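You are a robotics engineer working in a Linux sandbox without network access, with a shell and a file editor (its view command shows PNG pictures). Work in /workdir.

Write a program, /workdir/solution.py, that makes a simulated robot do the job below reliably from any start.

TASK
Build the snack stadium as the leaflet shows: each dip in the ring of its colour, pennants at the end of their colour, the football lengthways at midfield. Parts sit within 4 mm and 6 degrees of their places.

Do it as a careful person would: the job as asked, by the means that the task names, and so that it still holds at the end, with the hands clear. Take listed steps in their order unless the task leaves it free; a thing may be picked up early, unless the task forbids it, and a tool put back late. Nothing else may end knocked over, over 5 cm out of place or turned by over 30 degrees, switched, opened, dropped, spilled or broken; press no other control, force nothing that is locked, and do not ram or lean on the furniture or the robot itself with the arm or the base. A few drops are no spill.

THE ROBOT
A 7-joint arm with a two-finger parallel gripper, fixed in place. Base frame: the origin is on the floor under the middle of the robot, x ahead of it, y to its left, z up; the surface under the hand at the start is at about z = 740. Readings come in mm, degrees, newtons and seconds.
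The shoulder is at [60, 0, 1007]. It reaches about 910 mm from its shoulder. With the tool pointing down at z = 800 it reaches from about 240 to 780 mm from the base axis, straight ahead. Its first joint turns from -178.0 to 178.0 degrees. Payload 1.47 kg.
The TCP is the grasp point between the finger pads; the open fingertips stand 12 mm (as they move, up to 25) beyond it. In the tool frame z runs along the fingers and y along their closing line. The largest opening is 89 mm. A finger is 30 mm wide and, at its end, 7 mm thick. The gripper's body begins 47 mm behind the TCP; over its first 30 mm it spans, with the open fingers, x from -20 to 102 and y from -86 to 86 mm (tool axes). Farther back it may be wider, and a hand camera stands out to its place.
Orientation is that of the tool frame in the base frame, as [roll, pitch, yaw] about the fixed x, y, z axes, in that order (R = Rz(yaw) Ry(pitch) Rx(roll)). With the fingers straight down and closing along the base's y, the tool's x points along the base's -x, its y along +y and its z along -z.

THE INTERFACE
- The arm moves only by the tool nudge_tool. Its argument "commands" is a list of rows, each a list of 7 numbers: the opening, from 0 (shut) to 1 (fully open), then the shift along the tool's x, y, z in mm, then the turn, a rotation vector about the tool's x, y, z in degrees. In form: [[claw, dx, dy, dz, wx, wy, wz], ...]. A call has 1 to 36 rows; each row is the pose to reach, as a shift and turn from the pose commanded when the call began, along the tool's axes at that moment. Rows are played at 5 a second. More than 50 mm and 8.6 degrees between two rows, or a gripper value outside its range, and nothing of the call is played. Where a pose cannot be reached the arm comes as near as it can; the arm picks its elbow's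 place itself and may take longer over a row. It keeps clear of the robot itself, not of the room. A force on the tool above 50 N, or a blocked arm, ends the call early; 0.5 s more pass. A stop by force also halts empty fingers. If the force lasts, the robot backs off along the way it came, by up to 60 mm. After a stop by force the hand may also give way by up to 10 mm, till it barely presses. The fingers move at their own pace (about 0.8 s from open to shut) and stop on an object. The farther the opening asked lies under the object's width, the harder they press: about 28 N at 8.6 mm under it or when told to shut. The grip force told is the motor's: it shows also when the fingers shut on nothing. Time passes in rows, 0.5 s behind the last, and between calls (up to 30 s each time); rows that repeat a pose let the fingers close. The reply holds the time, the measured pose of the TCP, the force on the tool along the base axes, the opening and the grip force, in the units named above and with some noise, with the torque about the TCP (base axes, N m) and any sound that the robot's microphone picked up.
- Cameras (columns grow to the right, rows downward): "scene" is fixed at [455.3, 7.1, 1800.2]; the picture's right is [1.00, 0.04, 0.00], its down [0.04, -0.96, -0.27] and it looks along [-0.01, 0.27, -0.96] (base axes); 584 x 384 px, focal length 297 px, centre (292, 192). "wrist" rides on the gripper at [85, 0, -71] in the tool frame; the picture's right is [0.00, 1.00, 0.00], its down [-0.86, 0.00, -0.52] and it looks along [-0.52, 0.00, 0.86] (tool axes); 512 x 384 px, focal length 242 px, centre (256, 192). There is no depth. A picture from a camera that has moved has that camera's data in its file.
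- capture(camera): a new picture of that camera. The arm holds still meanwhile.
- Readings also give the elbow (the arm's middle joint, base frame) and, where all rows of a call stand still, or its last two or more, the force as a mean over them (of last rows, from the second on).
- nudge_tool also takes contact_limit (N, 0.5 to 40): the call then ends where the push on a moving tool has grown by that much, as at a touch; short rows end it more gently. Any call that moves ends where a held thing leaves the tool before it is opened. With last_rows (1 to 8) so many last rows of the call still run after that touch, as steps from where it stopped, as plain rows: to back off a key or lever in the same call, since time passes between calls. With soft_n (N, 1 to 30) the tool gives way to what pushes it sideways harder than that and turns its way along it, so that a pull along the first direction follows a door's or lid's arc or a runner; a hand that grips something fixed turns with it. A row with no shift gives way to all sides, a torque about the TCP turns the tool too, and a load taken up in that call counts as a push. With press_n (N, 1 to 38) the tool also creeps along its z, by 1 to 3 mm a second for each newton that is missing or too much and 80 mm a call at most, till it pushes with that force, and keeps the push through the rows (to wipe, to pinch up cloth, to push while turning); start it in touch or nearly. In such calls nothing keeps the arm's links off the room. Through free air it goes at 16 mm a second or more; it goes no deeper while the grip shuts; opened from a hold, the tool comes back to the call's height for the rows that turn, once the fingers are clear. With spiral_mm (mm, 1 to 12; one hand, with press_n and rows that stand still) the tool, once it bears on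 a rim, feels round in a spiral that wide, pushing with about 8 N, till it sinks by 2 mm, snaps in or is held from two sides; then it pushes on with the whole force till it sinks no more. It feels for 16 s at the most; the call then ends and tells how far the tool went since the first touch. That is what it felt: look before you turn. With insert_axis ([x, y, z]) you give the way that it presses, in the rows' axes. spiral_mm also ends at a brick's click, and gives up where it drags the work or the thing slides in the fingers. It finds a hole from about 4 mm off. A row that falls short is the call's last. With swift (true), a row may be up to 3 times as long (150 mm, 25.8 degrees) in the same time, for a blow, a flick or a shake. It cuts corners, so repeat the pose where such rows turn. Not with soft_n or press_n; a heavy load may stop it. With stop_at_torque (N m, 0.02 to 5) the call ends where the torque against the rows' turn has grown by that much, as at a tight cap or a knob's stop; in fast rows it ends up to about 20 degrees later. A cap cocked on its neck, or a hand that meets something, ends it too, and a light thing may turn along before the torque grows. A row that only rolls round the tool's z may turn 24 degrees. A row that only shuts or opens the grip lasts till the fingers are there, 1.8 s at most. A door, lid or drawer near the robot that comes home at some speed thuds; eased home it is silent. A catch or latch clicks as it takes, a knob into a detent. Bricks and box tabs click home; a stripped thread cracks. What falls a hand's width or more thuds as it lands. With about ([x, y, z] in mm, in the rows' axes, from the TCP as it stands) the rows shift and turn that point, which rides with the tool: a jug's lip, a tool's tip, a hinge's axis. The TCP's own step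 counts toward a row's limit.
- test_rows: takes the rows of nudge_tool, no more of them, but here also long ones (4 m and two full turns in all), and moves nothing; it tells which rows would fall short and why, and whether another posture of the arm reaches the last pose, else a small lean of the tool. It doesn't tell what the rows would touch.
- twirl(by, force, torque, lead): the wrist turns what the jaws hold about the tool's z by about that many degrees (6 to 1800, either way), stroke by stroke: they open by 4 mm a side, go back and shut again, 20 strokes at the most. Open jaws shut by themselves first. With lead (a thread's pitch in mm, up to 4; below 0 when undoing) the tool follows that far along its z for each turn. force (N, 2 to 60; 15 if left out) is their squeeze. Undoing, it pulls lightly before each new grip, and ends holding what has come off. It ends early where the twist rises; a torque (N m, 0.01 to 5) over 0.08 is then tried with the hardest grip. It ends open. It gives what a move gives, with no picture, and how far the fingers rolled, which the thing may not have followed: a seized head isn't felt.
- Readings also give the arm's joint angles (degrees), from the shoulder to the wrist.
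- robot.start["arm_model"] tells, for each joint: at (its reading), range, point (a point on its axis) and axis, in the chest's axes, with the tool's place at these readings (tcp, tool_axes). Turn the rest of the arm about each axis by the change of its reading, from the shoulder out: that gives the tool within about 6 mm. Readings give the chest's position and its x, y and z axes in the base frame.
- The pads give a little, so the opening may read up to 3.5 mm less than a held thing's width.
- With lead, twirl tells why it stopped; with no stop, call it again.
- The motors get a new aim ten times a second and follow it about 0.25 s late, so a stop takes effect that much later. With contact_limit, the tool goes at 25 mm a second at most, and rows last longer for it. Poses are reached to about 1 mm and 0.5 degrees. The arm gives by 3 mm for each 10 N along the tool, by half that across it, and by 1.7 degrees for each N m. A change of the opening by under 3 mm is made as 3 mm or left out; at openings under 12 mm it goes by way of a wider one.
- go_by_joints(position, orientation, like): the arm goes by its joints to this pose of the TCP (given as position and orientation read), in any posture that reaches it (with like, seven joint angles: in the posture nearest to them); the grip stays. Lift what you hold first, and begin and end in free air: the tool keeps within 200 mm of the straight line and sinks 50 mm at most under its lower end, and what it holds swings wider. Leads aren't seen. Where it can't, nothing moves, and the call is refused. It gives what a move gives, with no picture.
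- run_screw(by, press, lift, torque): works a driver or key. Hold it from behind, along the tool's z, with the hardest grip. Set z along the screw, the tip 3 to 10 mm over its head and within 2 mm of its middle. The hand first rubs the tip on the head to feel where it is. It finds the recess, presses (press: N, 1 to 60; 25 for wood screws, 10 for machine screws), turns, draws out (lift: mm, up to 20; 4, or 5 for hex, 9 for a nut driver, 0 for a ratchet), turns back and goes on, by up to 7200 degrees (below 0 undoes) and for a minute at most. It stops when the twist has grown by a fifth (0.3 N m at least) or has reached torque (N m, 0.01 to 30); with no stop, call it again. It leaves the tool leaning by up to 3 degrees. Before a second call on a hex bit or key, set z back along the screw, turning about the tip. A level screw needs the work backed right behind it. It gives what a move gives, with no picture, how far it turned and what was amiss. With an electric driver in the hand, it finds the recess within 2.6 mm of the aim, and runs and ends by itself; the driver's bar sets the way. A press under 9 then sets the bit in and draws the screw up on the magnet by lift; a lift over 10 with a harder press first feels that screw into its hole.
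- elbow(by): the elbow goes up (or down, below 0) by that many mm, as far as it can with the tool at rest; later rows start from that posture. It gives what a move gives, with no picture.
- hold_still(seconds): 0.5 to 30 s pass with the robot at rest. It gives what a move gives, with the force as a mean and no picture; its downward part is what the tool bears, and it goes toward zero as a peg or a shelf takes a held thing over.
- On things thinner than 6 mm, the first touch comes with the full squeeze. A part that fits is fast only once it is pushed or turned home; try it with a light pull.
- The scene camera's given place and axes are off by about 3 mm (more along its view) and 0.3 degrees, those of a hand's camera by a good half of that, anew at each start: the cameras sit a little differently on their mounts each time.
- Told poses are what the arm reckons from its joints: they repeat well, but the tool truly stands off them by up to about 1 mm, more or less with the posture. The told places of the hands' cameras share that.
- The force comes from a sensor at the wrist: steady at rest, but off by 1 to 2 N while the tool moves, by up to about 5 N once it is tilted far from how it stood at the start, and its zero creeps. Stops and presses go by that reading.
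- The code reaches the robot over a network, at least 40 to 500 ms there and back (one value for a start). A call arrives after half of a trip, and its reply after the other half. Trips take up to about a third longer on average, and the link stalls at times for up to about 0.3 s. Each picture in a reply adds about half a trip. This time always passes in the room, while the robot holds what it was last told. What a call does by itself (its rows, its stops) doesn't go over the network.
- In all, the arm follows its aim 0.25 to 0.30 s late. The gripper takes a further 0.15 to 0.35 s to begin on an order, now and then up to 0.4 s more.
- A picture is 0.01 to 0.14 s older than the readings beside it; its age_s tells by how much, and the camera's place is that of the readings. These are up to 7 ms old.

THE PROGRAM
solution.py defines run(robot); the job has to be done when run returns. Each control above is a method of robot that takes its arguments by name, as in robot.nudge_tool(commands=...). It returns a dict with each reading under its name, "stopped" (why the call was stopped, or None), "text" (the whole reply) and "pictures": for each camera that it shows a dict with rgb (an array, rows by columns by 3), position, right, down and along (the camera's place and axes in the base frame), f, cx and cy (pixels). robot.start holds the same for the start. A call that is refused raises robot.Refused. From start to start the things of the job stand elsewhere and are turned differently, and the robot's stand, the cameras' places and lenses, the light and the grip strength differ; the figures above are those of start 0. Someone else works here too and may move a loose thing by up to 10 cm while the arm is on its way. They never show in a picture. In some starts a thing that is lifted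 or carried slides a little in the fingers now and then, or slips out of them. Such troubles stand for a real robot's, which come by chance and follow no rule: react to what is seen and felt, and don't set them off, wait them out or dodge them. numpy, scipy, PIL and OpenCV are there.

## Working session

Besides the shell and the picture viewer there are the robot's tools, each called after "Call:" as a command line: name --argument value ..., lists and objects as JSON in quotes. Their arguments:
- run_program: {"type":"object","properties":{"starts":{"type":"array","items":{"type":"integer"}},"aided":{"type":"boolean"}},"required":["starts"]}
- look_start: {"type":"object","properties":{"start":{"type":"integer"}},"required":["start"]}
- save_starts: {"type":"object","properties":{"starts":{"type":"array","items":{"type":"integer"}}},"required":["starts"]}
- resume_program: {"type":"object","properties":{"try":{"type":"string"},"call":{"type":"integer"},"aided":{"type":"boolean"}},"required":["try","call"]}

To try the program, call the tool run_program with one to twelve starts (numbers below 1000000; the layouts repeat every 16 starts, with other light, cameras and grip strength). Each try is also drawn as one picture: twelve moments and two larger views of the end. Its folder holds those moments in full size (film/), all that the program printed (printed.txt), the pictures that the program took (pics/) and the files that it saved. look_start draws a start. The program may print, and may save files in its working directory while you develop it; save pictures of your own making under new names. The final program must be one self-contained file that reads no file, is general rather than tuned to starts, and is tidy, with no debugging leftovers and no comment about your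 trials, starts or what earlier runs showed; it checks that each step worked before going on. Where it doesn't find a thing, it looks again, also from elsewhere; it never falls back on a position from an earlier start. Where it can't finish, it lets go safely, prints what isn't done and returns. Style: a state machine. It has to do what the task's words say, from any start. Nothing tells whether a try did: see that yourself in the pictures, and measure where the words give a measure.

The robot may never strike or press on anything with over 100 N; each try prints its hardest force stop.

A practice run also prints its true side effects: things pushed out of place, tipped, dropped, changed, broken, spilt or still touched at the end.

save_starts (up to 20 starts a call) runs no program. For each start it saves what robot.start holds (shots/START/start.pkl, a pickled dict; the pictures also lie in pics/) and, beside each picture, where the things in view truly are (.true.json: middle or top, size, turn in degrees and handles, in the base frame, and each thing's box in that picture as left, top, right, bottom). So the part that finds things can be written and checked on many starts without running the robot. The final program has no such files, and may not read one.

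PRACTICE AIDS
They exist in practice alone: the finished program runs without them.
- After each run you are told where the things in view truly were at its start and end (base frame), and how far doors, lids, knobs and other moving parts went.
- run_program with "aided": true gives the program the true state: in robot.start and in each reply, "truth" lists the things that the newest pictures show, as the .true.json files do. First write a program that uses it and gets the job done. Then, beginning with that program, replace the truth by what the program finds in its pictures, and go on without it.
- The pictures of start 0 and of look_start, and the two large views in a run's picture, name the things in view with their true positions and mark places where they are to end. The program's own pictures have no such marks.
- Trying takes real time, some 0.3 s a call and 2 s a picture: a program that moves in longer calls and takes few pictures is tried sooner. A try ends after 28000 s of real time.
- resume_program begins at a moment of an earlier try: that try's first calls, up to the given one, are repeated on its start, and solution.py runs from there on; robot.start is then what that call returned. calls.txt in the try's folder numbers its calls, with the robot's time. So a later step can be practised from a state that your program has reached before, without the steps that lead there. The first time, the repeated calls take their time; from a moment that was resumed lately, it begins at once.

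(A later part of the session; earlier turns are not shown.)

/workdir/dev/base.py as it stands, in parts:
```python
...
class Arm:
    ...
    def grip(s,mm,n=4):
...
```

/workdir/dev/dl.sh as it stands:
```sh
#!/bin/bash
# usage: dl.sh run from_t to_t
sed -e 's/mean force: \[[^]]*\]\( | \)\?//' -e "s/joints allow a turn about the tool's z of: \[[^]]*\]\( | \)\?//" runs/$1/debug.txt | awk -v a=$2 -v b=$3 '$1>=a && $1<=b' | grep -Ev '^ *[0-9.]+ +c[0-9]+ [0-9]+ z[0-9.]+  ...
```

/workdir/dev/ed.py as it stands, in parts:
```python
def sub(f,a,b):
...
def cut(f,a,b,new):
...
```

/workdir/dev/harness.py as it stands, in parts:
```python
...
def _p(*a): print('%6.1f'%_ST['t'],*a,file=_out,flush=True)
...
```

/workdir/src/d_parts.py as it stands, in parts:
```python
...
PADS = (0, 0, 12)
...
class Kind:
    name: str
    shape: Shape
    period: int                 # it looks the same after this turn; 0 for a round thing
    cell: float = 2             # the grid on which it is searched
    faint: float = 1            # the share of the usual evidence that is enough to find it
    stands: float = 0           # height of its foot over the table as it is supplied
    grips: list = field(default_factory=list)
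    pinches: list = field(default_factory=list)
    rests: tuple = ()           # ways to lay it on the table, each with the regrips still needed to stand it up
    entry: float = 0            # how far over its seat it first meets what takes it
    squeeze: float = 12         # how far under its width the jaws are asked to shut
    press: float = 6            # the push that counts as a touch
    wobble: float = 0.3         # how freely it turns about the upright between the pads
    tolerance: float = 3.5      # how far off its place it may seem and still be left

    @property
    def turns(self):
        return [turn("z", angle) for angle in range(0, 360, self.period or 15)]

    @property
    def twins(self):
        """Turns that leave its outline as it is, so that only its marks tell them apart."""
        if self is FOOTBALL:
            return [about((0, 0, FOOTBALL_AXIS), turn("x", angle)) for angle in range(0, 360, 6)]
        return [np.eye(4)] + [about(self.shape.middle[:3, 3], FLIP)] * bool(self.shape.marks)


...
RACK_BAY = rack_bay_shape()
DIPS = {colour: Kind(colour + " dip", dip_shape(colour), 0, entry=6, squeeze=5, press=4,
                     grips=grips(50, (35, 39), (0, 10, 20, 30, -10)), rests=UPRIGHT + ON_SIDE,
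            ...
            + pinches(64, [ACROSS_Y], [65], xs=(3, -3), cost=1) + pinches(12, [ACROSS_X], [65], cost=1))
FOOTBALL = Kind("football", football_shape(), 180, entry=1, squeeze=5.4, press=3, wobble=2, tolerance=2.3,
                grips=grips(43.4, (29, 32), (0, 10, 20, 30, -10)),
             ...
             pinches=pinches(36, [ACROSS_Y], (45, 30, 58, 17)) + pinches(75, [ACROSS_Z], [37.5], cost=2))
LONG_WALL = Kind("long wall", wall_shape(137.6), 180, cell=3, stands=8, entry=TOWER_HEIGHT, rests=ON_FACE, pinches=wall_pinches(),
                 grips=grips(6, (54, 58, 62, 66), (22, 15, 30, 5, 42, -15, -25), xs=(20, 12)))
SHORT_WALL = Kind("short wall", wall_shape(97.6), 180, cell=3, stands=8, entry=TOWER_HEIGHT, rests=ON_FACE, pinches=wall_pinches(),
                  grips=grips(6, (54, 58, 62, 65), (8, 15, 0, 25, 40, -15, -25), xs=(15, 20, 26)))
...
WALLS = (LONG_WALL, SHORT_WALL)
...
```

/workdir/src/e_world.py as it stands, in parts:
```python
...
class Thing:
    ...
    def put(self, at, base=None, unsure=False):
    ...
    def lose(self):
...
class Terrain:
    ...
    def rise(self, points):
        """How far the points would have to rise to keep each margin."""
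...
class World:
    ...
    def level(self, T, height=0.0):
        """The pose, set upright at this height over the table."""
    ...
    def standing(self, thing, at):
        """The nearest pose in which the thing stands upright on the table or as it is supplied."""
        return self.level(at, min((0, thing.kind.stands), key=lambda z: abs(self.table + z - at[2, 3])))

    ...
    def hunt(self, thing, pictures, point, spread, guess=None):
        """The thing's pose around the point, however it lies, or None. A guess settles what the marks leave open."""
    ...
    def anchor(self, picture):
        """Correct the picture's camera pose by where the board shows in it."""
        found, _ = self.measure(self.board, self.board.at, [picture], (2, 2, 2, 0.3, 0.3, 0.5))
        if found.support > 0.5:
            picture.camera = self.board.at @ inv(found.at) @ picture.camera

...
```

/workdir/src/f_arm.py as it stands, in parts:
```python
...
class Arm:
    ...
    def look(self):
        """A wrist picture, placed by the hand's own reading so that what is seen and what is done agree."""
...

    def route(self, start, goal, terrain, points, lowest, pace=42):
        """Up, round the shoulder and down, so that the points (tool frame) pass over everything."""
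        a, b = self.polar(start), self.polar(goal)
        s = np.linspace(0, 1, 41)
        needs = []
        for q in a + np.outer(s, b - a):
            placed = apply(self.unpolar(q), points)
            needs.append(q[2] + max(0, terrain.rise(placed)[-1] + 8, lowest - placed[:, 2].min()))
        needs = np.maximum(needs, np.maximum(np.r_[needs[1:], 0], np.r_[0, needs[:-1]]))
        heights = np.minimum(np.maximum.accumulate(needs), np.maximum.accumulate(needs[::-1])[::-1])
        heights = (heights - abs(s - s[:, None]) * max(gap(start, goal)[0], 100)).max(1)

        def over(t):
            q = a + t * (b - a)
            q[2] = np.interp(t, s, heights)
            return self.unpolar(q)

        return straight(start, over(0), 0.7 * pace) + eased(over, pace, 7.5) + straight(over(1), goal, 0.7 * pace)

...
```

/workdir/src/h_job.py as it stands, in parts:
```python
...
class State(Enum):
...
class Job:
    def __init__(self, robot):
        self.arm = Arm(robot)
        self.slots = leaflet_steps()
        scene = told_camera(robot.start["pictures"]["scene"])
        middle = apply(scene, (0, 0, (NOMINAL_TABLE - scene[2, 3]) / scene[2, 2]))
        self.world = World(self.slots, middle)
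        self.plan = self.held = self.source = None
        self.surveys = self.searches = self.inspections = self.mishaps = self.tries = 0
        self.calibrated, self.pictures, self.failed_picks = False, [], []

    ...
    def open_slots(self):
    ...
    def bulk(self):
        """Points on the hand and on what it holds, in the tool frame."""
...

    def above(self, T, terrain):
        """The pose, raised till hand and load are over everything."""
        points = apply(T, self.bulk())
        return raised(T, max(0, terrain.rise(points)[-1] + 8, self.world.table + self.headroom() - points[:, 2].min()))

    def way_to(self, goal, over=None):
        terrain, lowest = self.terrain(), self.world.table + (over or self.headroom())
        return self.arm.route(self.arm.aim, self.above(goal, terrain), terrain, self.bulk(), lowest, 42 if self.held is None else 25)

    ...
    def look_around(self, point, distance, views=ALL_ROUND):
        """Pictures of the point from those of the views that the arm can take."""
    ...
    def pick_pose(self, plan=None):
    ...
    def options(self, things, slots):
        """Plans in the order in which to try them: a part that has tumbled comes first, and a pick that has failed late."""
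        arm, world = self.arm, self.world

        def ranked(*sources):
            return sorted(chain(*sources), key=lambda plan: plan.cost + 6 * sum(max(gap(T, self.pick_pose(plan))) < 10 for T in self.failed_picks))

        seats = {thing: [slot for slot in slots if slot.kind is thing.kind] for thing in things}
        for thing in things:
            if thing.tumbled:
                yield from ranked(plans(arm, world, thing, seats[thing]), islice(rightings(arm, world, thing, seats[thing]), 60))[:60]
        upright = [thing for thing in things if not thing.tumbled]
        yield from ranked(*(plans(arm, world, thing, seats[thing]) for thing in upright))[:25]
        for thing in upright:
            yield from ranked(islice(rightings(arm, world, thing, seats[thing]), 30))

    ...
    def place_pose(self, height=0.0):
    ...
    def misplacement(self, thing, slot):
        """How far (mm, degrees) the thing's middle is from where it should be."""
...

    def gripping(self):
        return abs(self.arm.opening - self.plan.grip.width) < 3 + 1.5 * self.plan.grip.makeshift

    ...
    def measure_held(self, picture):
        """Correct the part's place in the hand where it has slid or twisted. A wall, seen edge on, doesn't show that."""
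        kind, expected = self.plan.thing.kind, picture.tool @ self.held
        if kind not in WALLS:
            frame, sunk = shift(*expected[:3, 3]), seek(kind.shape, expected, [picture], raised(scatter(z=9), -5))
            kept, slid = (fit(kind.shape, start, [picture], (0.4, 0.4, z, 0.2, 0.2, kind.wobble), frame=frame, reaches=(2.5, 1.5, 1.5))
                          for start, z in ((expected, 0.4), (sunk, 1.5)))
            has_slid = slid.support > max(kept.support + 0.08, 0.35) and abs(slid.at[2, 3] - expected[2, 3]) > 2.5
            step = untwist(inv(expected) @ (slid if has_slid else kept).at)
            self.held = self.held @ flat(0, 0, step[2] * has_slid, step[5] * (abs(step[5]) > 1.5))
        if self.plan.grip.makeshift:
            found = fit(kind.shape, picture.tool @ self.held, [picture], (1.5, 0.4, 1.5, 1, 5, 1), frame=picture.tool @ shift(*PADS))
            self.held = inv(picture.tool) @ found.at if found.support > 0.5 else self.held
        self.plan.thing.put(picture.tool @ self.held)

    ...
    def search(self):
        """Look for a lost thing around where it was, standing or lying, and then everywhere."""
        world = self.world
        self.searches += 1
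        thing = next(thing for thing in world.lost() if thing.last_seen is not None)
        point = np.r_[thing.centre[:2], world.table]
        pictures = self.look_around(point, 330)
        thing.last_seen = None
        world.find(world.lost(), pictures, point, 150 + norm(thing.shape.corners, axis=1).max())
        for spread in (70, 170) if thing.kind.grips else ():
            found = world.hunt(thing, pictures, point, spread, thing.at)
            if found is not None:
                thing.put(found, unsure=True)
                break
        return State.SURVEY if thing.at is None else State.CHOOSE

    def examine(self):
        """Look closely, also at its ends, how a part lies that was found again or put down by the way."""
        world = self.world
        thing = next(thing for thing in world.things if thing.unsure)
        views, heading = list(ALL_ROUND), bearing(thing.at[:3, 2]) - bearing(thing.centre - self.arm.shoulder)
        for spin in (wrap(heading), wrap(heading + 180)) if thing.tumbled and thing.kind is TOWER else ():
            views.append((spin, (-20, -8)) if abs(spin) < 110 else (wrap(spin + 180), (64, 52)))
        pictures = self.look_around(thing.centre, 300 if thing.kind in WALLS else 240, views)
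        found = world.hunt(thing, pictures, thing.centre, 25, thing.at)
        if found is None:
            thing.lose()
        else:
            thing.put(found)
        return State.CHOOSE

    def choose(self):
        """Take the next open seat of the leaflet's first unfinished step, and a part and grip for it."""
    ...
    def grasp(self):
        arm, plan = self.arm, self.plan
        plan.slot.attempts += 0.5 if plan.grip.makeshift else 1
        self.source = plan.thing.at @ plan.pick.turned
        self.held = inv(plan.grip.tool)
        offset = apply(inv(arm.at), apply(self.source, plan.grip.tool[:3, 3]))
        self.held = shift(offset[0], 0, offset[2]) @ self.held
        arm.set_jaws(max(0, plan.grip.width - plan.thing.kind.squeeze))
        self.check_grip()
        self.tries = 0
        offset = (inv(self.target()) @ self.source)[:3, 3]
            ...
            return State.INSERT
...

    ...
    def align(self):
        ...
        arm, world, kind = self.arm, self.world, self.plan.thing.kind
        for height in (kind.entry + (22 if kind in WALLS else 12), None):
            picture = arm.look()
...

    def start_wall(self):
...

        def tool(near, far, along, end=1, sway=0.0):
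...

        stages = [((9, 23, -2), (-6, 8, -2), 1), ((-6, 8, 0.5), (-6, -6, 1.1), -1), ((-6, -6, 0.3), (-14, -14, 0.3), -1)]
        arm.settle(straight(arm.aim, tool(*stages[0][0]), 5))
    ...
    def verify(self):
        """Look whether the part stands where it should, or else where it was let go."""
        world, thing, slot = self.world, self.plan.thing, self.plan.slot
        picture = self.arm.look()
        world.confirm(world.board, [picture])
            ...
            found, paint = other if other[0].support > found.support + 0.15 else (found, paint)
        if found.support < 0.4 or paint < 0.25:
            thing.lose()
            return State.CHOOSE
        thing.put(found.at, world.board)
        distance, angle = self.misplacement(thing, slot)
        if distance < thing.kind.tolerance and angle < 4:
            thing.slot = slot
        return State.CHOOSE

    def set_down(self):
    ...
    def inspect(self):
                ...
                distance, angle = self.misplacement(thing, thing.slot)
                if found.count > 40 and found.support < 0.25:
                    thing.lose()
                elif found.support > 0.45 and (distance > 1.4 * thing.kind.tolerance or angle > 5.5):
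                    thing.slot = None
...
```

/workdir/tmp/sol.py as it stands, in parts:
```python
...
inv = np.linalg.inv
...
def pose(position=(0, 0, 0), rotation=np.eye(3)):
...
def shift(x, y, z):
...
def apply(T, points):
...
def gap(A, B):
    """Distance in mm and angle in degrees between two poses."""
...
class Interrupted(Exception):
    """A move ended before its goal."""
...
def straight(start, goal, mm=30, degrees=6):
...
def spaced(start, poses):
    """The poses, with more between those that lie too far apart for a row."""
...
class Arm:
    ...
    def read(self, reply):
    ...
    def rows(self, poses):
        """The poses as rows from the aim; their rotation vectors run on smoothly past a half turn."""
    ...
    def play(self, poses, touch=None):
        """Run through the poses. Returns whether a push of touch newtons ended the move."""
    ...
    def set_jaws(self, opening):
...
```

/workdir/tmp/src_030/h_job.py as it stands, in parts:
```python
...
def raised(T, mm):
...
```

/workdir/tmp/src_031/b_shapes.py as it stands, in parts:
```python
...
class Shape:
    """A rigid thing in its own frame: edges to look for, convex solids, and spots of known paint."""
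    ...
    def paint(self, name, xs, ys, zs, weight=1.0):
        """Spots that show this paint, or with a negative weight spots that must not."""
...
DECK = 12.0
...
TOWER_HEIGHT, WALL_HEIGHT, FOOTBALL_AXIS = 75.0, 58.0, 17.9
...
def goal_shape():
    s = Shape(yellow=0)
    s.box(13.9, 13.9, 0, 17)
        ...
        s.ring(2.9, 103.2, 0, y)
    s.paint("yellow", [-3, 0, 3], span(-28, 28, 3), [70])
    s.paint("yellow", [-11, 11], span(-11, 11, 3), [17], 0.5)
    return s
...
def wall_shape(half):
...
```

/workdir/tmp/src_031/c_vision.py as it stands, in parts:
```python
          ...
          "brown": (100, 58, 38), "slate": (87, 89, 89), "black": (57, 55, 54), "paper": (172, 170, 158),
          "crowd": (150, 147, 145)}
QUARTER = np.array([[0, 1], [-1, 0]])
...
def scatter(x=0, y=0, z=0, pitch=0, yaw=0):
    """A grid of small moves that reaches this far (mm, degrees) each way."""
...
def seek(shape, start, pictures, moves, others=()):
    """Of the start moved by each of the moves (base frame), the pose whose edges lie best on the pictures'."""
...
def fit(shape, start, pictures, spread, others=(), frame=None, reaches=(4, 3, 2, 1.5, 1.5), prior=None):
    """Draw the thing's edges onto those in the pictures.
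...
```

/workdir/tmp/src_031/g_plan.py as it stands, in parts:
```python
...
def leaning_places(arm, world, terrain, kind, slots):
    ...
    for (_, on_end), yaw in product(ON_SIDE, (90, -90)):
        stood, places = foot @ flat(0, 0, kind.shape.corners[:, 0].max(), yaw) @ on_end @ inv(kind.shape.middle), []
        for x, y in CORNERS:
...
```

```bash
cd /workdir && cat dev/ed.py && PYTHONPATH=dev python - <<'E'
from ed import *
# goal paint
sub('src/c_vision.py','''          "crowd": (150, 147, 145)}''','''          "crowd": (150, 147, 145), "lemon": (193, 150, 28)}''')
sub('src/b_shapes.py','s = Shape(yellow=0)','s = Shape(lemon=0)')
sub('src/b_shapes.py','s.paint("yellow", [-3, 0, 3]','s.paint("lemon", [-3, 0, 3]')
sub('src/b_shapes.py','s.paint("yellow", [-11, 11]','s.paint("lemon", [-11, 11]')
sub('src/h_job.py','''        if found.support < 0.4 or paint < 0.25:
            thing.lose()
            return State.CHOOSE
        thing.put(found.at, world.board)
        distance, angle = self.misplacement(thing, slot)
        if distance < thing.kind.tolerance and angle < 4:
            thing.slot = slot
        return State.CHOOSE
''','''        if found.support < (0.4 if paint > 0.25 else 0.7):
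            thing.lose()
        else:
            thing.put(found.at, world.board)
            self.book(thing)
        return State.CHOOSE
''')
sub('src/h_job.py','world, thing, slot = self.world, self.plan.thing, self.plan.slot\n        picture = self.arm.look()','world, thing = self.world, self.plan.thing\n        picture = self.arm.look()')
sub('src/h_job.py','''    def gripping(self):''','''    def book(self, thing):
        """Count the thing as built in if it sits in an open seat."""
        for slot in self.open_slots():
            distance, angle = self.misplacement(thing, slot)
            if slot.kind is thing.kind and distance < thing.kind.tolerance and angle < 4:
                thing.put(thing.at, self.world.board)
                thing.slot = slot

    def gripping(self):''')
sub('src/h_job.py','''            thing.put(found)
        return State.CHOOSE
''','''            thing.put(found)
            self.book(thing)
        return State.CHOOSE
''')
sub('src/e_world.py','''"""The nearest pose in which the thing stands upright on the table or as it is supplied."""
        return self.level(at, min((0, thing.kind.stands), key''','''"""The nearest pose in which the thing stands upright on the table, on the board or as it is supplied."""
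        return self.level(at, min((0, DECK, thing.kind.stands), key''')
sub('src/h_job.py','''        pictures = self.look_around(point, 330)
        thing.last_seen = None
''','''        pictures = self.look_around(point, 330)
        before, thing.last_seen = thing.last_seen, None
''')
sub('src/h_job.py','found = world.hunt(thing, pictures, point, spread, thing.at)','found = world.hunt(thing, pictures, point, spread, before if thing.at is None else thing.at)')
# sag
sub('src/d_parts.py','''    tolerance: float = 3.5 ''','''    sag: float = 15             # room to leave under it on the way, in case it slides in the fingers
    tolerance: float = 3.5 ''')
sub('src/d_parts.py','entry=6, squeeze=5, press=4,','entry=6, squeeze=5, press=4, sag=0,')
sub('src/d_parts.py','press=3, wobble=2, tolerance=2.3','press=3, wobble=2, sag=0, tolerance=2.3')
sub('src/d_parts.py','wall_shape(137.6), 180, cell=3, stands=8, entry=TOWER_HEIGHT,','wall_shape(137.6), 180, cell=3, stands=8, entry=TOWER_HEIGHT, sag=24,')
sub('src/d_parts.py','wall_shape(97.6), 180, cell=3, stands=8, entry=TOWER_HEIGHT,','wall_shape(97.6), 180, cell=3, stands=8, entry=TOWER_HEIGHT, sag=20,')
sub('src/f_arm.py','def route(self, start, goal, terrain, points, lowest, pace=42):','def route(self, start, goal, terrain, points, lowest, margin=8, pace=42):')
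sub('src/f_arm.py','terrain.rise(placed)[-1] + 8,','terrain.rise(placed)[-1] + margin,')
sub('src/h_job.py','''    def above(self, T, terrain):''','''    def margin(self):
        return 8 + (0 if self.held is None else self.plan.thing.kind.sag)

    def above(self, T, terrain):''')
sub('src/h_job.py','terrain.rise(points)[-1] + 8,','terrain.rise(points)[-1] + self.margin(),')
sub('src/h_job.py','self.bulk(), lowest, 42 if','self.bulk(), lowest, self.margin(), 42 if')
# slides
cut('src/h_job.py','''        """Correct the part's place in the hand where''','''            kept, slid =''','''        """Correct the part's place in the hand where it has slid or twisted. A wall, seen edge on, shows only a long slide."""
        kind, expected = self.plan.thing.kind, picture.tool @ self.held
        if kind in WALLS:
            frame = pose(apply(picture.tool, PADS), expected[:3, :3])
            found = fit(kind.shape, expected, [picture], (0.3, 1, 15, 0.1, 0.1, 1), frame=frame, reaches=(3, 2, 1.5, 1.5, 1, 1))
            slide = (inv(expected) @ found.at)[2, 3]
            if slide < -13 and not self.plan.grip.makeshift:
                self.held = self.held @ shift(0, 0, slide + 3)
        else:
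            frame, sunk = shift(*expected[:3, 3]), seek(kind.shape, expected, [picture], raised(scatter(z=17), -10))
''')
sub('src/h_job.py','(22 if kind in WALLS else 12)','(30 if kind in WALLS else 12)')
sub('src/h_job.py','stages = [((9, 23, -2),','stages = [((16, 30, -2),')
sub('src/h_job.py','if found.count > 40 and found.support < 0.25:','if found.count > 40 and found.support < 0.45:')
sub('src/h_job.py','elif found.support > 0.45 and (distance > 1.4 * thing.kind.tolerance or angle > 5.5):','elif distance > 1.4 * thing.kind.tolerance or angle > 5.5:')
sub('src/e_world.py','[picture], (2, 2, 2, 0.3, 0.3, 0.5))','[picture], (2, 2, 0.3, 0.1, 0.1, 0.5))')
sub('src/g_plan.py','@ on_end @ inv(kind.shape.middle), []','@ on_end @ inv(kind.shape.middle) @ shift(0, 0, 15), []')
E
sed -n '/def measure_held/,/def give_up_part/p' src/h_job.py; python tmp/r3.py 030_start9 481
```

```text
def sub(f,a,b):
    f='src/'+f if '/' not in f else f
    s=open(f).read(); assert s.count(a)==1,(f,a,s.count(a)); open(f,'w').write(s.replace(a,b))
def cut(f,a,b,new):
    f='src/'+f if '/' not in f else f
    s=open(f).read(); assert s.count(a)==1,(f,a,s.count(a)); i=s.index(a); k=s.index(b,i+1) if b else len(s); open(f,'w').write(s[:i]+new+s[k:])
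    def measure_held(self, picture):
        """Correct the part's place in the hand where it has slid or twisted. A wall, seen edge on, shows only a long slide."""
        kind, expected = self.plan.thing.kind, picture.tool @ self.held
        if kind in WALLS:
            frame = pose(apply(picture.tool, PADS), expected[:3, :3])
            found = fit(kind.shape, expected, [picture], (0.3, 1, 15, 0.1, 0.1, 1), frame=frame, reaches=(3, 2, 1.5, 1.5, 1, 1))
            slide = (inv(expected) @ found.at)[2, 3]
            if slide < -13 and not self.plan.grip.makeshift:
                self.held = self.held @ shift(0, 0, slide + 3)
        else:
            frame, sunk = shift(*expected[:3, 3]), seek(kind.shape, expected, [picture], raised(scatter(z=17), -10))
            kept, slid = (fit(kind.shape, start, [picture], (0.4, 0.4, z, 0.2, 0.2, kind.wobble), frame=frame, reaches=(2.5, 1.5, 1.5))
                          for start, z in ((expected, 0.4), (sunk, 1.5)))
            has_slid = slid.support > max(kept.support + 0.08, 0.35) and abs(slid.at[2, 3] - expected[2, 3]) > 2.5
            step = untwist(inv(expected) @ (slid if has_slid else kept).at)
            self.held = self.held @ flat(0, 0, step[2] * has_slid, step[5] * (abs(step[5]) > 1.5))
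        if self.plan.grip.makeshift:
            found = fit(kind.shape, picture.tool @ self.held, [picture], (1.5, 0.4, 1.5, 1, 5, 1), frame=picture.tool @ shift(*PADS))
            self.held = inv(picture.tool) @ found.at if found.support > 0.5 else self.held
        self.plan.thing.put(picture.tool @ self.held)

    def give_up_part(self):
[ 330.54 -326.01  743.97] [405.11  20.58 740.     0.01  -0.   -89.47] [('board', array([405.,  21., 761.])), ('leaflet', array([691., -35., 870.])), ('pennant holder', array([ 473., -301.,  754.])), ('short wall', array([ 331., -326.,  744.])), ('scoreboard', array([ 598., -136.,  767.])), ('blue pennant', array([ 467., -321.,  791.])), ('orange pennant', array([ 454., -362.,  791.])), ('orange pennant', array([ 480., -281.,  791.])), ('blue pennant', array([ 493., -241.,  791.]))]
2
  10.0 [-136.  135.] rise -1.2 {'slant': 22, 'place': 8, 'pick': 13, 'ok': 1}
  10.0 [ 136. -135.] rise -1.1 {'slant': 22, 'place': 7, 'pick': 13, 'ok': 2}
1
  10.0 [-136. -135.] rise -1.2 {'place': 7, 'pick': 13, 'ok': 2, 'slant': 22}
1
  10.0 [-136. -135.] rise -1.2 {'slant': 22, 'pick': 13, 'place': 7, 'ok': 2}
2
  10.0 [-136.  135.] rise -1.2 {'place': 8, 'pick': 13, 'slant': 22, 'ok': 1}
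  10.0 [ 136. -135.] rise -1.1 {'place': 7, 'pick': 13, 'slant': 22, 'ok': 2}
36.7 [ 272. -117.  837.] [-0.12 -0.   -0.99] [ -4.76 -23.85  29.  ] 58
36.7 [ 272. -117.  837.] [0.12 0.   0.99] [ 4.76 23.85 29.  ] 58
28.1 [269. 155. 837.] [0.12 0.   0.99] [  4.76 -23.85  29.  ] 58
28.1 [269. 155. 837.] [-0.12 -0.   -0.99] [-4.76 23.85 29.  ] 58
30.5 [269. 155. 837.] [0.12 0.   0.99] [ -1.57 -24.27  29.  ] 58
30.5 [269. 155. 837.] [-0.12 -0.   -0.99] [ 1.57 24.27 29.  ] 58
31.7 [539. 158. 837.] [-0.12 -0.    0.99] [10.77 21.81 29.  ] 58
38.0 [ 272. -117.  837.] [0.12 0.   0.99] [10.77 21.81 29.  ] 58
31.7 [539. 158. 837.] [ 0.12  0.   -0.99] [-10.77 -21.81  29.  ] 58
38.0 [ 272. -117.  837.] [-0.12 -0.   -0.99] [-10.77 -21.81  29.  ] 58
36.0 [ 356. -312.  743.] [ 0.5  -0.87 -0.  ] [ 0.01 20.23 29.  ] 58
36.1 [ 359. -326.  743.] [ 0. -1.  0.] [ 0.01 20.23 29.  ] 58
0.9446926116943359
```

```bash
cd /workdir && grep -n "CHOOSE call 4[4-9]\|CHOOSE call 5" runs/030_start9/debug.txt | head; sh dev/dl.sh 030_start9 1130 1500 | grep -v "   pic\|   fit" | cut -c1-200 | head -90
```

```text
54: 156.6 CHOOSE call 54
566:1062.5 CHOOSE call 445
586:1118.1 CHOOSE call 465
594:1152.6 CHOOSE call 481
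614:1199.1 CHOOSE call 500
622:1233.0 CHOOSE call 516
642:1281.0 CHOOSE call 536
657:1314.2 CHOOSE call 552
665:1352.2 CHOOSE call 568
685:1397.7 CHOOSE call 587
1152.6      hunt short wall 25 pics 5 [ 330.5 -326.   744. ] u[-0.86 -0.5   0.04] marks [ 1.71 -2.07] cpu 4 [([330.0, -326.0, 743.0], 90)]
1152.6 CHOOSE call 481
1152.6    the short wall at (150, 0) on the board cost 36.0 grip 4.0 pick 0.0 place 0.0 open 78/78 at [ 7.8  23.04 29.  ] w 58 REST [ 356. -312.  743.] u[-0.87 -0.5   0.  ] back 0 0 pick [-50. 432. 76
1152.6 APPROACH call 482
1179.2 GRASP call 490
1182.1    c491 4  z766.5 F[-0.4, 0.5, 0.7] M[-0.06, -0.03, 0.03] w57.9 g28 
1184.3    c492 5 co5 z796.5 F[-0.5, 0.7, -0.5] M[-0.06, -0.09, 0.02] w57.9 g27 
1184.3 CARRY call 492
1186.6 SET_DOWN call 493
1186.6      held s0.91 n157 [-0.03 -0.05  2.06  0.03 -0.13 -0.32] SLID [ 0.35 -2.02  0.03 -0.06  0.37 -0.32]
1188.9    c495 4 co4 [-0.02 34.76  0.19 -0.13 -0.25 -0.01] F[-0.72 -0.2   0.05] M[0.03 0.02 0.07] w57.9 g28 
1188.9      held s0.91 n157 [-0.02  0.    0.08 -0.    0.02 -0.01] SLID [-0.   -0.14 -0.   -0.07  0.01  0.03]
1192.2    c497 7 co4 [ 0.02  9.57  0.05 -0.1  -0.22  0.02] F[-0.63 -0.6   0.1 ] M[0.04 0.03 0.08] w57.9 g27 
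1194.5    c498 8 co2.5 [ 0.62 -0.68  0.58 -0.2  -0.14  0.02] F[-0.61  0.3   0.46] M[0.02 0.02 0.08] w57.9 g28 stopped in row 7: TOUCH
1196.8    c499 4  z767.4 F[-0.4, 0.2, 0.0] M[0.01, -0.07, 0.03] w78.1 g0 
1199.1    c500 7  z795.2 F[-0.4, 0.5, -0.2] M[-0.04, -0.07, 0.03] w78.1 g0 
1199.1 CHOOSE call 500
1199.1 EXAMINE call 500
1233.0      hunt short wall 25 pics 5 [ 329.6 -326.4  743.3] u[-0.87 -0.49 -0.01] marks [ 1.8  -2.16] cpu 3 [([330.0, -326.0, 743.0], 90)]
1233.0 CHOOSE call 516
1233.0    the short wall at (150, 0) on the board cost 35.7 grip 3.7 pick 0.0 place 0.0 open 78/78 at [ 7.8  23.04 29.  ] w 58 REST [ 356. -312.  743.] u[-0.87 -0.5   0.  ] back 0 0 pick [-51. 431. 76
1233.0 APPROACH call 517
1258.2 GRASP call 525
1261.2    c526 4  z766.4 F[-0.5, 0.3, 0.1] M[-0.03, -0.08, 0.0] w57.9 g28 
1263.5    c527 5 co5 z796.4 F[-0.5, 0.4, -0.6] M[-0.01, -0.08, 0.02] w57.9 g28 
1263.5 CARRY call 527
1265.7 SET_DOWN call 528
1265.7      held s0.92 n150 [ 0.09  0.25  1.85 -0.01 -0.19 -0.01] SLID [ 0.54 -1.94  0.23 -0.32  0.02 -0.28]
1268.0    c530 4 co4 [-0.35 35.41  0.25  0.1   0.12 -0.18] F[-0.5  -0.5   0.06] M[ 0.03 -0.    0.05] w57.9 g28 
1268.0      held s0.90 n156 [ 0.    0.01  0.06 -0.    0.02  0.  ] SLID [ 0.03 -0.07  0.   -0.01 -0.    0.02]
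1271.1    c532 7 co4 [-0.31 10.74 -0.06  0.1   0.22 -0.16] F[-0.34 -0.5   0.38] M[0.06 0.02 0.02] w57.9 g28 
1273.0    c533 8 co2.5 [-0.54  5.   -0.4  -0.    0.19 -0.16] F[-0.63  0.6   0.1 ] M[0.03 0.02 0.02] w46.1 g0 stopped in row 4: the held thing left the tool; the commanded pose is now the measured one
1273.0 !! Interrupted in SET_DOWN: stopped in row 4: the held thing left the tool; the commanded pose is now the measured one
1273.0 RECOVER call 533
1281.0 CHOOSE call 536
1281.0 SEARCH call 536
1314.2      hunt short wall 70 pics 5 [ 330.6 -324.6  744. ] u[-0.86 -0.5   0.04] marks [ 1.4  -1.69] cpu 6 [([330.0, -325.0, 743.0], 90)]
1314.2    lost [] cpu 8.5
1314.2 CHOOSE call 552
1314.2 EXAMINE call 552
1352.2      hunt short wall 25 pics 5 [ 330.8 -324.9  744.1] u[-0.86 -0.5   0.04] marks [ 1.72 -2.08] cpu 4 [([330.0, -325.0, 743.0], 90)]
1352.2 CHOOSE call 568
1352.2    the short wall at (150, 0) on the board cost 36.1 grip 4.0 pick 0.0 place 0.0 open 78/78 at [ -1.57 -24.27  29.  ] w 58 REST [ 356. -312.  743.] u[-0.87 -0.5   0.  ] back 0 0 pick [-50. 425.
1352.2 APPROACH call 569
1377.3 GRASP call 577
1380.3    c578 4  z768.4 F[-0.5, 0.0, 0.6] M[0.02, -0.04, 0.02] w57.9 g28 
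1382.7    c579 5 co5 z798.6 F[-0.1, 0.3, -0.1] M[0.03, 0.01, 0.01] w57.9 g28 
1382.7 CARRY call 579
1384.9 SET_DOWN call 580
1384.9      held s0.84 n145 [-0.58  0.06  2.33  0.08  0.23 -0.27] SLID [-0.81  2.6   0.1  -0.1  -0.36  0.14]
1387.3    c582 4 co4 [ -0.01 -35.23  -0.15  -0.22  -0.31   0.15] F[0.27 0.3  0.07] M[-0.01 -0.02 -0.03] w57.9 g28 
1387.3      held s0.91 n145 [ 0.08 -0.01  0.26  0.02 -0.1  -0.03] SLID [-0.3   0.12 -0.01 -0.21 -0.07 -0.29]
1390.4    c584 7 co4 [-0.09 -9.48  0.17  0.    0.17 -0.05] F[ 0.45  0.1  -0.03] M[-0.03 -0.01 -0.01] w57.9 g28 
1392.9    c585 8 co2.5 [-0.29  0.92 -0.09  0.    0.17  0.05] F[ 0.3  -0.9   0.52] M[-0.   -0.01 -0.02] w57.9 g28 stopped in row 8: TOUCH
1395.3    c586 4  z769.4 F[-0.2, 0.3, 0.3] M[0.03, -0.01, 0.0] w78.1 g0 
1397.7    c587 7  z796.9 F[-0.1, 0.3, 0.2] M[0.02, -0.01, 0.01] w78.1 g0 
1397.7 CHOOSE call 587
1397.7 EXAMINE call 587
1432.0      hunt short wall 25 pics 5 [ 330.7 -325.5  744.2] u[-0.87 -0.5   0.04] marks [ 1.71 -2.08] cpu 4 [([330.0, -326.0, 743.0], 90)]
1432.0 CHOOSE call 603
1432.0    the short wall at (150, 0) on the board cost 36.1 grip 4.0 pick 0.0 place 0.0 open 78/78 at [ 1.57 24.27 29.  ] w 58 REST [ 356. -312.  743.] u[-0.87 -0.5   0.  ] back 0 0 pick [-50. 425. 76
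1432.0 APPROACH call 604
1457.8 GRASP call 612
1460.8    c613 4  z767.7 F[-0.3, 0.2, 0.7] M[0.03, -0.01, 0.02] w57.9 g28 
1463.0    c614 5 co5 z798.1 F[-0.1, 0.3, -0.2] M[0.02, -0.01, 0.02] w57.9 g28 
1463.0 CARRY call 614
1465.2 SET_DOWN call 615
1465.2      held s0.80 n145 [-0.56  0.07  2.15  0.06  0.17 -0.18] SLID [ 1.01 -2.56  0.03  0.26  0.33 -0.19]
1467.5    c617 4 co4 [-0.11 35.35  0.11  0.12  0.03 -0.09] F[-0.4  -0.3  -0.11] M[ 0.01 -0.    0.  ] w57.9 g28 
1467.5      held s0.93 n145 [ 0.12 -0.01  0.35  0.02 -0.06 -0.04] SLID [ 0.37 -0.22 -0.    0.15  0.08 -0.27]
1470.7    c619 7 co4 [-0.5   9.74 -0.    0.27  0.11 -0.36] F[-0.57 -0.2  -0.21] M[-0.   -0.    0.01] w57.9 g28 
1473.1    c620 8 co2.5 [ 0.11 -0.66  0.34  0.27  0.11 -0.36] F[-0.26  0.4  -0.15] M[0.   0.02 0.01] w57.9 g28 stopped in row 8: TOUCH
1475.2    c621 4  z768.9 F[-0.3, 0.3, 0.2] M[0.01, -0.02, 0.02] w78.1 g0 
1477.6    c622 7  z797.3 F[-0.4, 0.2, 0.1] M[0.03, -0.05, 0.02] w78.1 g0 
1477.6 CHOOSE call 622
1477.6 EXAMINE call 622
```

```bash
cd /workdir && PYTHONPATH=dev python - <<'E'
from ed import *
sub('src/h_job.py','''        self.source = plan.thing.at @ plan.pick.turned
        self.held = inv(plan.grip.tool)
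        offset = apply(inv(arm.at), apply(self.source, plan.grip.tool[:3, 3]))
        self.held = shift(offset[0], 0, offset[2]) @ self.held
''','''        self.source = plan.thing.at @ plan.pick.turned
        self.lain.append(plan.thing.at)
        if plan.thing.kind in WALLS and plan.grip.width > 50:
            self.feel_for_floor()
        offset = apply(inv(arm.at), apply(self.source, plan.grip.tool[:3, 3]))
        self.held = shift(offset[0], 0, offset[2]) @ inv(plan.grip.tool)
''')
sub('src/h_job.py','''    def give_up_part(self):''','''    def feel_for_floor(self):
        """Bring the fingertips as low beside a thin part as what it lies on allows."""
        arm = self.arm
        arm.set_jaws(self.plan.grip.width + 5)
        arm.play(straight(arm.aim, raised(arm.aim, -5), 1.5) + [raised(arm.aim, -5)] * 2, touch=2.5)
        arm.play([raised(arm.aim, 1.6)] * 3)

    def give_up_part(self):''')
sub('src/h_job.py','self.calibrated, self.pictures, self.failed_picks = False, [], []','self.calibrated, self.pictures, self.failed_picks, self.lain = False, [], [], []')
cut('src/h_job.py','''        """Plans in the order in which to try them''','''        seats = {thing''','''        """Plans in the order in which to try them: a part that has tumbled comes first, and what has been tried late."""
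        arm, world = self.arm, self.world

        def cost(plan):
            failed = sum(max(gap(T, self.pick_pose(plan))) < 10 for T in self.failed_picks)
            futile = 0 if plan.rest is None else sum(max(gap(T, plan.rest)) < 45 for T in self.lain + [plan.thing.at])
            return plan.cost + 6 * failed + 10 * futile

        def ranked(*sources):
            return sorted(chain(*sources), key=cost)

''')
E
cat > tmp/drop2.py <<'E'
# scripted drops early in the carry
_P=globals().get('_P',{'dip':.08,'post':.3,'football':.4,'tower':.15,'wall':.2,'scoreboard':.4,'pennant':.2}); _G={}
_c0=Job.carry
def _carry(self):
    arm,plan=self.arm,self.plan
    rng=_G.setdefault('rng',np.random.default_rng(int(abs(arm.robot.start['position'][0])*10)+globals().get('_SEED',0)))
    if plan.slot.attempts==1 and self.tries==0 and plan.rest is None and rng.random()<_P.get(plan.thing.kind.name.split()[-1],0):
        way=spaced(arm.aim,self.way_to(self.place_pose())); k=int(rng.integers(0,11)); way=([arm.aim]*3 if k==0 else way[:k+3]); rows=arm.rows(way)
        for r in rows[max(0,k-2):]: r[0]=min(1,(plan.grip.width+22)/89)
        _ST['state']='carry'; _p('!! SCRIPTED DROP',plan.thing.kind.name,k)
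        arm.read(arm.robot.nudge_tool(commands=rows)); arm.aim=arm.at
        raise Interrupted('scripted')
    return _c0(self)
Job.carry=_carry
E
echo "_STOP=lambda j,name: _ST['t']>3600" > tmp/stop3.py
python dev/build.py dev/harness.py tmp/stop3.py tmp/drop2.py; cp -r src tmp/src_032
```

```text
2169 lines
```

Call:
run_program --starts '[16,17,18,19,20,21]' --aided true

```text
start 16: the program ran to its end; ended at 1205 s after 626 calls; force stops 0; side effects: st wall3 on the floor; picture: runs/031_start16/film.png
truly, at the start (base frame, mm): stadium field middle [363.0, 322.0, 761.0], turned -45.0 degrees; corner tower middle [128.0, 437.0, 778.0], turned -80.0 degrees; corner tower middle [226.0, 529.0, 778.0], turned -32.0 degrees; corner tower middle [502.0, 532.0, 778.0], turned 21.0 degrees; corner tower middle [356.0, 610.0, 778.0], turned -23.0 degrees; long stadium wall middle [174.0, 572.0, 777.0], turned 41.0 degrees; long stadium wall middle [148.0, 602.0, 777.0], turned 41.0 degrees; short stadium wall middle [121.0, 632.0, 777.0], turned 41.0 degrees; short stadium wall middle [95.0, 662.0, 777.0], turned 41.0 degrees; salsa dip middle [512.0, 170.0, 758.0], turned -45.0 degrees; guacamole dip middle [463.0, 105.0, 758.0], turned -74.0 degrees; queso dip middle [604.0, 77.0, 758.0], turned -42.0 degrees; sour cream dip middle [508.0, 19.0, 758.0], turned -41.0 degrees; goal post middle [765.0, 302.0, 792.0], turned -16.0 degrees; goal post middle [617.0, 332.0, 792.0], turned -180.0 degrees; scoreboard middle [617.0, 151.0, 767.0], turned 131.0 degrees
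truly, at the end (base frame, mm): stadium field middle [363.0, 322.0, 761.0], turned -45.0 degrees; corner tower middle [333.0, 505.0, 789.0], turned -135.0 degrees; corner tower middle [547.0, 295.0, 789.0], turned -44.0 degrees; corner tower middle [179.0, 349.0, 789.0], turned 43.0 degrees; corner tower middle [393.0, 139.0, 789.0], turned -44.0 degrees; long stadium wall middle [285.0, 244.0, 781.0], turned 136.0 degrees; long stadium wall middle [440.0, 400.0, 781.0], turned 135.0 degrees; short stadium wall middle [469.0, 217.0, 781.0], turned 45.0 degrees; short stadium wall middle [-24.0, 395.0, 3.0], turned -63.0 degrees; salsa dip middle [371.0, 419.0, 770.0], turned 54.0 degrees; guacamole dip middle [459.0, 333.0, 770.0], turned -125.0 degrees; queso dip middle [267.0, 313.0, 770.0], turned -33.0 degrees; sour cream dip middle [356.0, 226.0, 770.0], turned -18.0 degrees; goal post middle [282.0, 401.0, 804.0], turned -45.0 degrees; goal post middle [443.0, 243.0, 804.0], turned 136.0 degrees; scoreboard middle [617.0, 151.0, 767.0], turned 131.0 degrees
Interrupted in CARRY: scripted
Interrupted in CARRY: scripted
Interrupted in GRASP: the short wall is not in the hand
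Not done: the short wall at (-150, 0) on the board
Not done: the scoreboard at (0, 110) on the board
Not done: the blue pennant at (-150, 110) on the board
Not done: the orange pennant at (150, 110) on the board
Not done: the orange pennant at (150, -110) on the board
Not done: the blue pennant at (-150, -110) on the board

start 17: the program ran to its end; ended at 619 s after 344 calls; force stops 0; side effects: none; picture: runs/031_start17/film.png
truly, at the start (base frame, mm): stadium field middle [419.0, 416.0, 761.0], turned -43.0 degrees; corner tower middle [162.0, 469.0, 778.0], turned 151.0 degrees; corner tower middle [233.0, 534.0, 778.0], turned -55.0 degrees; corner tower middle [382.0, 707.0, 778.0], turned 101.0 degrees; corner tower middle [296.0, 608.0, 778.0], turned -174.0 degrees; long stadium wall middle [203.0, 601.0, 777.0], turned 45.0 degrees; long stadium wall middle [175.0, 629.0, 777.0], turned 45.0 degrees; short stadium wall middle [147.0, 658.0, 777.0], turned 45.0 degrees; short stadium wall middle [119.0, 686.0, 777.0], turned 45.0 degrees; salsa dip middle [521.0, 202.0, 758.0], turned 132.0 degrees; guacamole dip middle [484.0, 136.0, 758.0], turned -151.0 degrees; queso dip middle [597.0, 155.0, 758.0], turned 128.0 degrees; sour cream dip middle [560.0, 87.0, 758.0], turned -62.0 degrees; goal post middle [636.0, 465.0, 792.0], turned -45.0 degrees; goal post middle [709.0, 372.0, 792.0], turned 91.0 degrees; scoreboard middle [653.0, 181.0, 767.0], turned -47.0 degrees
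truly, at the end (base frame, mm): stadium field middle [419.0, 416.0, 761.0], turned -43.0 degrees; corner tower middle [162.0, 469.0, 778.0], turned 151.0 degrees; corner tower middle [233.0, 534.0, 778.0], turned -55.0 degrees; corner tower middle [382.0, 707.0, 778.0], turned 101.0 degrees; corner tower middle [296.0, 608.0, 778.0], turned -174.0 degrees; long stadium wall middle [203.0, 601.0, 777.0], turned 45.0 degrees; long stadium wall middle [175.0, 629.0, 777.0], turned 45.0 degrees; short stadium wall middle [147.0, 658.0, 777.0], turned 45.0 degrees; short stadium wall middle [119.0, 686.0, 777.0], turned 45.0 degrees; salsa dip middle [425.0, 513.0, 770.0], turned -146.0 degrees; guacamole dip middle [515.0, 429.0, 770.0], turned -130.0 degrees; queso dip middle [324.0, 404.0, 770.0], turned 169.0 degrees; sour cream dip middle [415.0, 320.0, 770.0], turned -39.0 degrees; goal post middle [502.0, 339.0, 804.0], turned -43.0 degrees; goal post middle [709.0, 372.0, 792.0], turned 91.0 degrees; scoreboard middle [653.0, 181.0, 767.0], turned -47.0 degrees
Interrupted in CARRY: scripted
Interrupted in CARRY: scripted
Interrupted in RELEASE: the arm fell short
Not done: the goal post at (-113, 0) on the board
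Not done: the football at (0, 0) on the board
Not done: the tower at (-150, 110) on the board
Not done: the tower at (150, 110) on the board
Not done: the tower at (150, -110) on the board
Not done: the tower at (-150, -110) on the board
Not done: the long wall at (0, 110) on the board
Not done: the long wall at (0, -110) on the board
Not done: the short wall at (150, 0) on the board
Not done: the short wall at (-150, 0) on the board
Not done: the scoreboard at (0, 110) on the board
Not done: the blue pennant at (-150, 110) on the board
Not done: the orange pennant at (150, 110) on the board
Not done: the orange pennant at (150, -110) on the board
Not done: the blue pennant at (-150, -110) on the board

start 18: the program ran to its end; ended at 1748 s after 786 calls; force stops 0; side effects: none; picture: runs/031_start18/film.png
truly, at the start (base frame, mm): stadium field middle [378.0, 293.0, 761.0], turned -45.0 degrees; corner tower middle [114.0, 342.0, 778.0], turned -26.0 degrees; corner tower middle [186.0, 409.0, 778.0], turned -151.0 degrees; corner tower middle [322.0, 619.0, 778.0], turned 30.0 degrees; corner tower middle [391.0, 576.0, 778.0], turned 78.0 degrees; long stadium wall middle [169.0, 474.0, 777.0], turned 46.0 degrees; long stadium wall middle [140.0, 502.0, 777.0], turned 46.0 degrees; short stadium wall middle [112.0, 530.0, 777.0], turned 46.0 degrees; short stadium wall middle [83.0, 558.0, 777.0], turned 46.0 degrees; salsa dip middle [528.0, 123.0, 758.0], turned -40.0 degrees; guacamole dip middle [444.0, 42.0, 758.0], turned -32.0 degrees; queso dip middle [599.0, 84.0, 758.0], turned -53.0 degrees; sour cream dip middle [524.0, -14.0, 758.0], turned -19.0 degrees; goal post middle [599.0, 215.0, 792.0], turned 154.0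 degrees; goal post middle [584.0, 373.0, 792.0], turned 4.0 degrees; scoreboard middle [782.0, 156.0, 767.0], turned -48.0 degrees
truly, at the end (base frame, mm): stadium field middle [376.0, 296.0, 761.0], turned -46.0 degrees; corner tower middle [192.0, 325.0, 789.0], turned -136.0 degrees; corner tower middle [350.0, 480.0, 789.0], turned 133.0 degrees; corner tower middle [402.0, 111.0, 789.0], turned 44.0 degrees; corner tower middle [560.0, 265.0, 789.0], turned 44.0 degrees; long stadium wall middle [297.0, 219.0, 781.0], turned -45.0 degrees; long stadium wall middle [454.0, 373.0, 781.0], turned -46.0 degrees; short stadium wall middle [303.0, 414.0, 787.0], turned 12.0 degrees; short stadium wall middle [481.0, 188.0, 781.0], turned 45.0 degrees; salsa dip middle [386.0, 391.0, 770.0], turned 8.0 degrees; guacamole dip middle [473.0, 303.0, 770.0], turned 5.0 degrees; queso dip middle [281.0, 288.0, 770.0], turned 13.0 degrees; sour cream dip middle [367.0, 199.0, 770.0], turned 18.0 degrees; goal post middle [455.0, 215.0, 804.0], turned 135.0 degrees; goal post middle [297.0, 376.0, 804.0], turned -46.0 degrees; scoreboard middle [454.0, 373.0, 823.0], turned -45.0 degrees
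Interrupted in CARRY: scripted
Interrupted in CARRY: scripted
Interrupted in CARRY: scripted
Interrupted in INSERT: the arm fell short
Not done: the orange pennant at (150, 110) on the board

start 19: the program ran to its end; ended at 2091 s after 906 calls; force stops 0; side effects: none; picture: runs/031_start19/film.png
truly, at the start (base frame, mm): stadium field middle [343.0, 400.0, 761.0], turned -45.0 degrees; corner tower middle [87.0, 438.0, 778.0], turned -43.0 degrees; corner tower middle [169.0, 546.0, 778.0], turned -145.0 degrees; corner tower middle [128.0, 483.0, 778.0], turned 111.0 degrees; corner tower middle [222.0, 590.0, 778.0], turned -7.0 degrees; long stadium wall middle [151.0, 636.0, 777.0], turned 43.0 degrees; long stadium wall middle [124.0, 666.0, 777.0], turned 43.0 degrees; short stadium wall middle [97.0, 695.0, 777.0], turned 43.0 degrees; short stadium wall middle [70.0, 725.0, 777.0], turned 43.0 degrees; salsa dip middle [477.0, 202.0, 758.0], turned -45.0 degrees; guacamole dip middle [417.0, 154.0, 758.0], turned 160.0 degrees; queso dip middle [528.0, 151.0, 758.0], turned -46.0 degrees; sour cream dip middle [460.0, 90.0, 758.0], turned 51.0 degrees; goal post middle [526.0, 461.0, 792.0], turned 32.0 degrees; goal post middle [598.0, 335.0, 792.0], turned -59.0 degrees; scoreboard middle [533.0, 246.0, 767.0], turned -30.0 degrees
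truly, at the end (base frame, mm): stadium field middle [343.0, 400.0, 761.0], turned -45.0 degrees; corner tower middle [527.0, 372.0, 789.0], turned -45.0 degrees; corner tower middle [372.0, 216.0, 789.0], turned -45.0 degrees; corner tower middle [315.0, 584.0, 789.0], turned 45.0 degrees; corner tower middle [159.0, 428.0, 789.0], turned 44.0 degrees; long stadium wall middle [265.0, 321.0, 781.0], turned 135.0 degrees; long stadium wall middle [421.0, 477.0, 781.0], turned 135.0 degrees; short stadium wall middle [449.0, 293.0, 781.0], turned 45.0 degrees; short stadium wall middle [237.0, 505.0, 781.0], turned 45.0 degrees; salsa dip middle [352.0, 496.0, 770.0], turned -16.0 degrees; guacamole dip middle [439.0, 409.0, 770.0], turned -156.0 degrees; queso dip middle [247.0, 391.0, 770.0], turned 74.0 degrees; sour cream dip middle [335.0, 303.0, 770.0], turned 110.0 degrees; goal post middle [263.0, 479.0, 804.0], turned 135.0 degrees; goal post middle [423.0, 320.0, 804.0], turned -45.0 degrees; scoreboard middle [421.0, 478.0, 823.0], turned 135.0 degrees
Interrupted in CARRY: scripted
Interrupted in CARRY: scripted
Interrupted in CARRY: scripted
Interrupted in CARRY: scripted
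Interrupted in CARRY: scripted
The snack stadium is built.

start 20: the program ran to its end; ended at 1718 s after 838 calls; force stops 0; side effects: none; picture: runs/031_start20/film.png
truly, at the start (base frame, mm): stadium field middle [427.0, -68.0, 761.0], turned -89.0 degrees; corner tower middle [304.0, 145.0, 778.0], turned -96.0 degrees; corner tower middle [598.0, 215.0, 778.0], turned -97.0 degrees; corner tower middle [428.0, 189.0, 778.0], turned -147.0 degrees; corner tower middle [617.0, -38.0, 778.0], turned -159.0 degrees; long stadium wall middle [417.0, 249.0, 777.0], turned 0.0 degrees; long stadium wall middle [417.0, 289.0, 777.0], turned 0.0 degrees; short stadium wall middle [417.0, 329.0, 777.0], turned 0.0 degrees; short stadium wall middle [417.0, 369.0, 777.0], turned 0.0 degrees; salsa dip middle [436.0, -287.0, 758.0], turned -92.0 degrees; guacamole dip middle [319.0, -289.0, 758.0], turned 93.0 degrees; queso dip middle [383.0, -360.0, 758.0], turned -92.0 degrees; sour cream dip middle [292.0, -372.0, 758.0], turned 10.0 degrees; goal post middle [628.0, -376.0, 792.0], turned -146.0 degrees; goal post middle [600.0, -252.0, 792.0], turned 156.0 degrees; scoreboard middle [449.0, -391.0, 767.0], turned -85.0 degrees
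truly, at the end (base frame, mm): stadium field middle [427.0, -67.0, 761.0], turned -89.0 degrees; corner tower middle [315.0, 81.0, 789.0], turned -89.0 degrees; corner tower middle [319.0, -218.0, 789.0], turned -89.0 degrees; corner tower middle [535.0, 84.0, 789.0], turned -89.0 degrees; corner tower middle [539.0, -216.0, 789.0], turned -179.0 degrees; long stadium wall middle [317.0, -69.0, 781.0], turned -90.0 degrees; long stadium wall middle [536.0, -65.0, 781.0], turned -89.0 degrees; short stadium wall middle [424.0, 83.0, 781.0], turned 1.0 degrees; short stadium wall middle [428.0, -217.0, 781.0], turned 1.0 degrees; salsa dip middle [501.0, -4.0, 770.0], turned 141.0 degrees; guacamole dip middle [503.0, -128.0, 770.0], turned 143.0 degrees; queso dip middle [352.0, -6.0, 770.0], turned -56.0 degrees; sour cream dip middle [354.0, -130.0, 770.0], turned 44.0 degrees; goal post middle [428.0, -180.0, 804.0], turned -89.0 degrees; goal post middle [425.0, 45.0, 804.0], turned -89.0 degrees; scoreboard middle [536.0, -66.0, 823.0], turned -89.0 degrees
Interrupted in CARRY: scripted
Interrupted in CARRY: scripted
Interrupted in CARRY: scripted
Interrupted in CARRY: scripted
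The snack stadium is built.

start 21: the program ran to its end; ended at 801 s after 536 calls; force stops 0; side effects: none; picture: runs/031_start21/film.png
truly, at the start (base frame, mm): stadium field middle [308.0, 364.0, 761.0], turned -45.0 degrees; corner tower middle [44.0, 457.0, 778.0], turned 93.0 degrees; corner tower middle [115.0, 489.0, 778.0], turned -43.0 degrees; corner tower middle [220.0, 574.0, 778.0], turned 120.0 degrees; corner tower middle [345.0, 587.0, 778.0], turned -77.0 degrees; long stadium wall middle [143.0, 632.0, 777.0], turned 43.0 degrees; long stadium wall middle [116.0, 661.0, 777.0], turned 43.0 degrees; short stadium wall middle [89.0, 690.0, 777.0], turned 43.0 degrees; short stadium wall middle [61.0, 719.0, 777.0], turned 43.0 degrees; salsa dip middle [458.0, 193.0, 758.0], turned 21.0 degrees; guacamole dip middle [381.0, 133.0, 758.0], turned -35.0 degrees; queso dip middle [558.0, 133.0, 758.0], turned 38.0 degrees; sour cream dip middle [495.0, 82.0, 758.0], turned -75.0 degrees; goal post middle [449.0, 485.0, 792.0], turned 10.0 degrees; goal post middle [569.0, 371.0, 792.0], turned 137.0 degrees; scoreboard middle [655.0, 80.0, 767.0], turned -30.0 degrees
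truly, at the end (base frame, mm): stadium field middle [308.0, 364.0, 761.0], turned -45.0 degrees; corner tower middle [492.0, 336.0, 789.0], turned -45.0 degrees; corner tower middle [336.0, 180.0, 789.0], turned -135.0 degrees; corner tower middle [124.0, 392.0, 789.0], turned 45.0 degrees; corner tower middle [345.0, 587.0, 778.0], turned -77.0 degrees; long stadium wall middle [143.0, 632.0, 777.0], turned 43.0 degrees; long stadium wall middle [116.0, 661.0, 777.0], turned 43.0 degrees; short stadium wall middle [89.0, 690.0, 777.0], turned 43.0 degrees; short stadium wall middle [61.0, 719.0, 777.0], turned 43.0 degrees; salsa dip middle [317.0, 460.0, 770.0], turned 90.0 degrees; guacamole dip middle [404.0, 373.0, 770.0], turned 45.0 degrees; queso dip middle [212.0, 355.0, 770.0], turned 102.0 degrees; sour cream dip middle [300.0, 268.0, 770.0], turned -39.0 degrees; goal post middle [387.0, 284.0, 804.0], turned -45.0 degrees; goal post middle [228.0, 444.0, 804.0], turned 135.0 degrees; scoreboard middle [655.0, 80.0, 767.0], turned -30.0 degrees
Interrupted in CARRY: scripted
Not done: the tower at (-150, 110) on the board
Not done: the long wall at (0, 110) on the board
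Not done: the long wall at (0, -110) on the board
Not done: the short wall at (150, 0) on the board
Not done: the short wall at (-150, 0) on the board
Not done: the scoreboard at (0, 110) on the board
Not done: the blue pennant at (-150, 110) on the board
Not done: the orange pennant at (150, 110) on the board
Not done: the orange pennant at (150, -110) on the board
Not done: the blue pennant at (-150, -110) on the board
```

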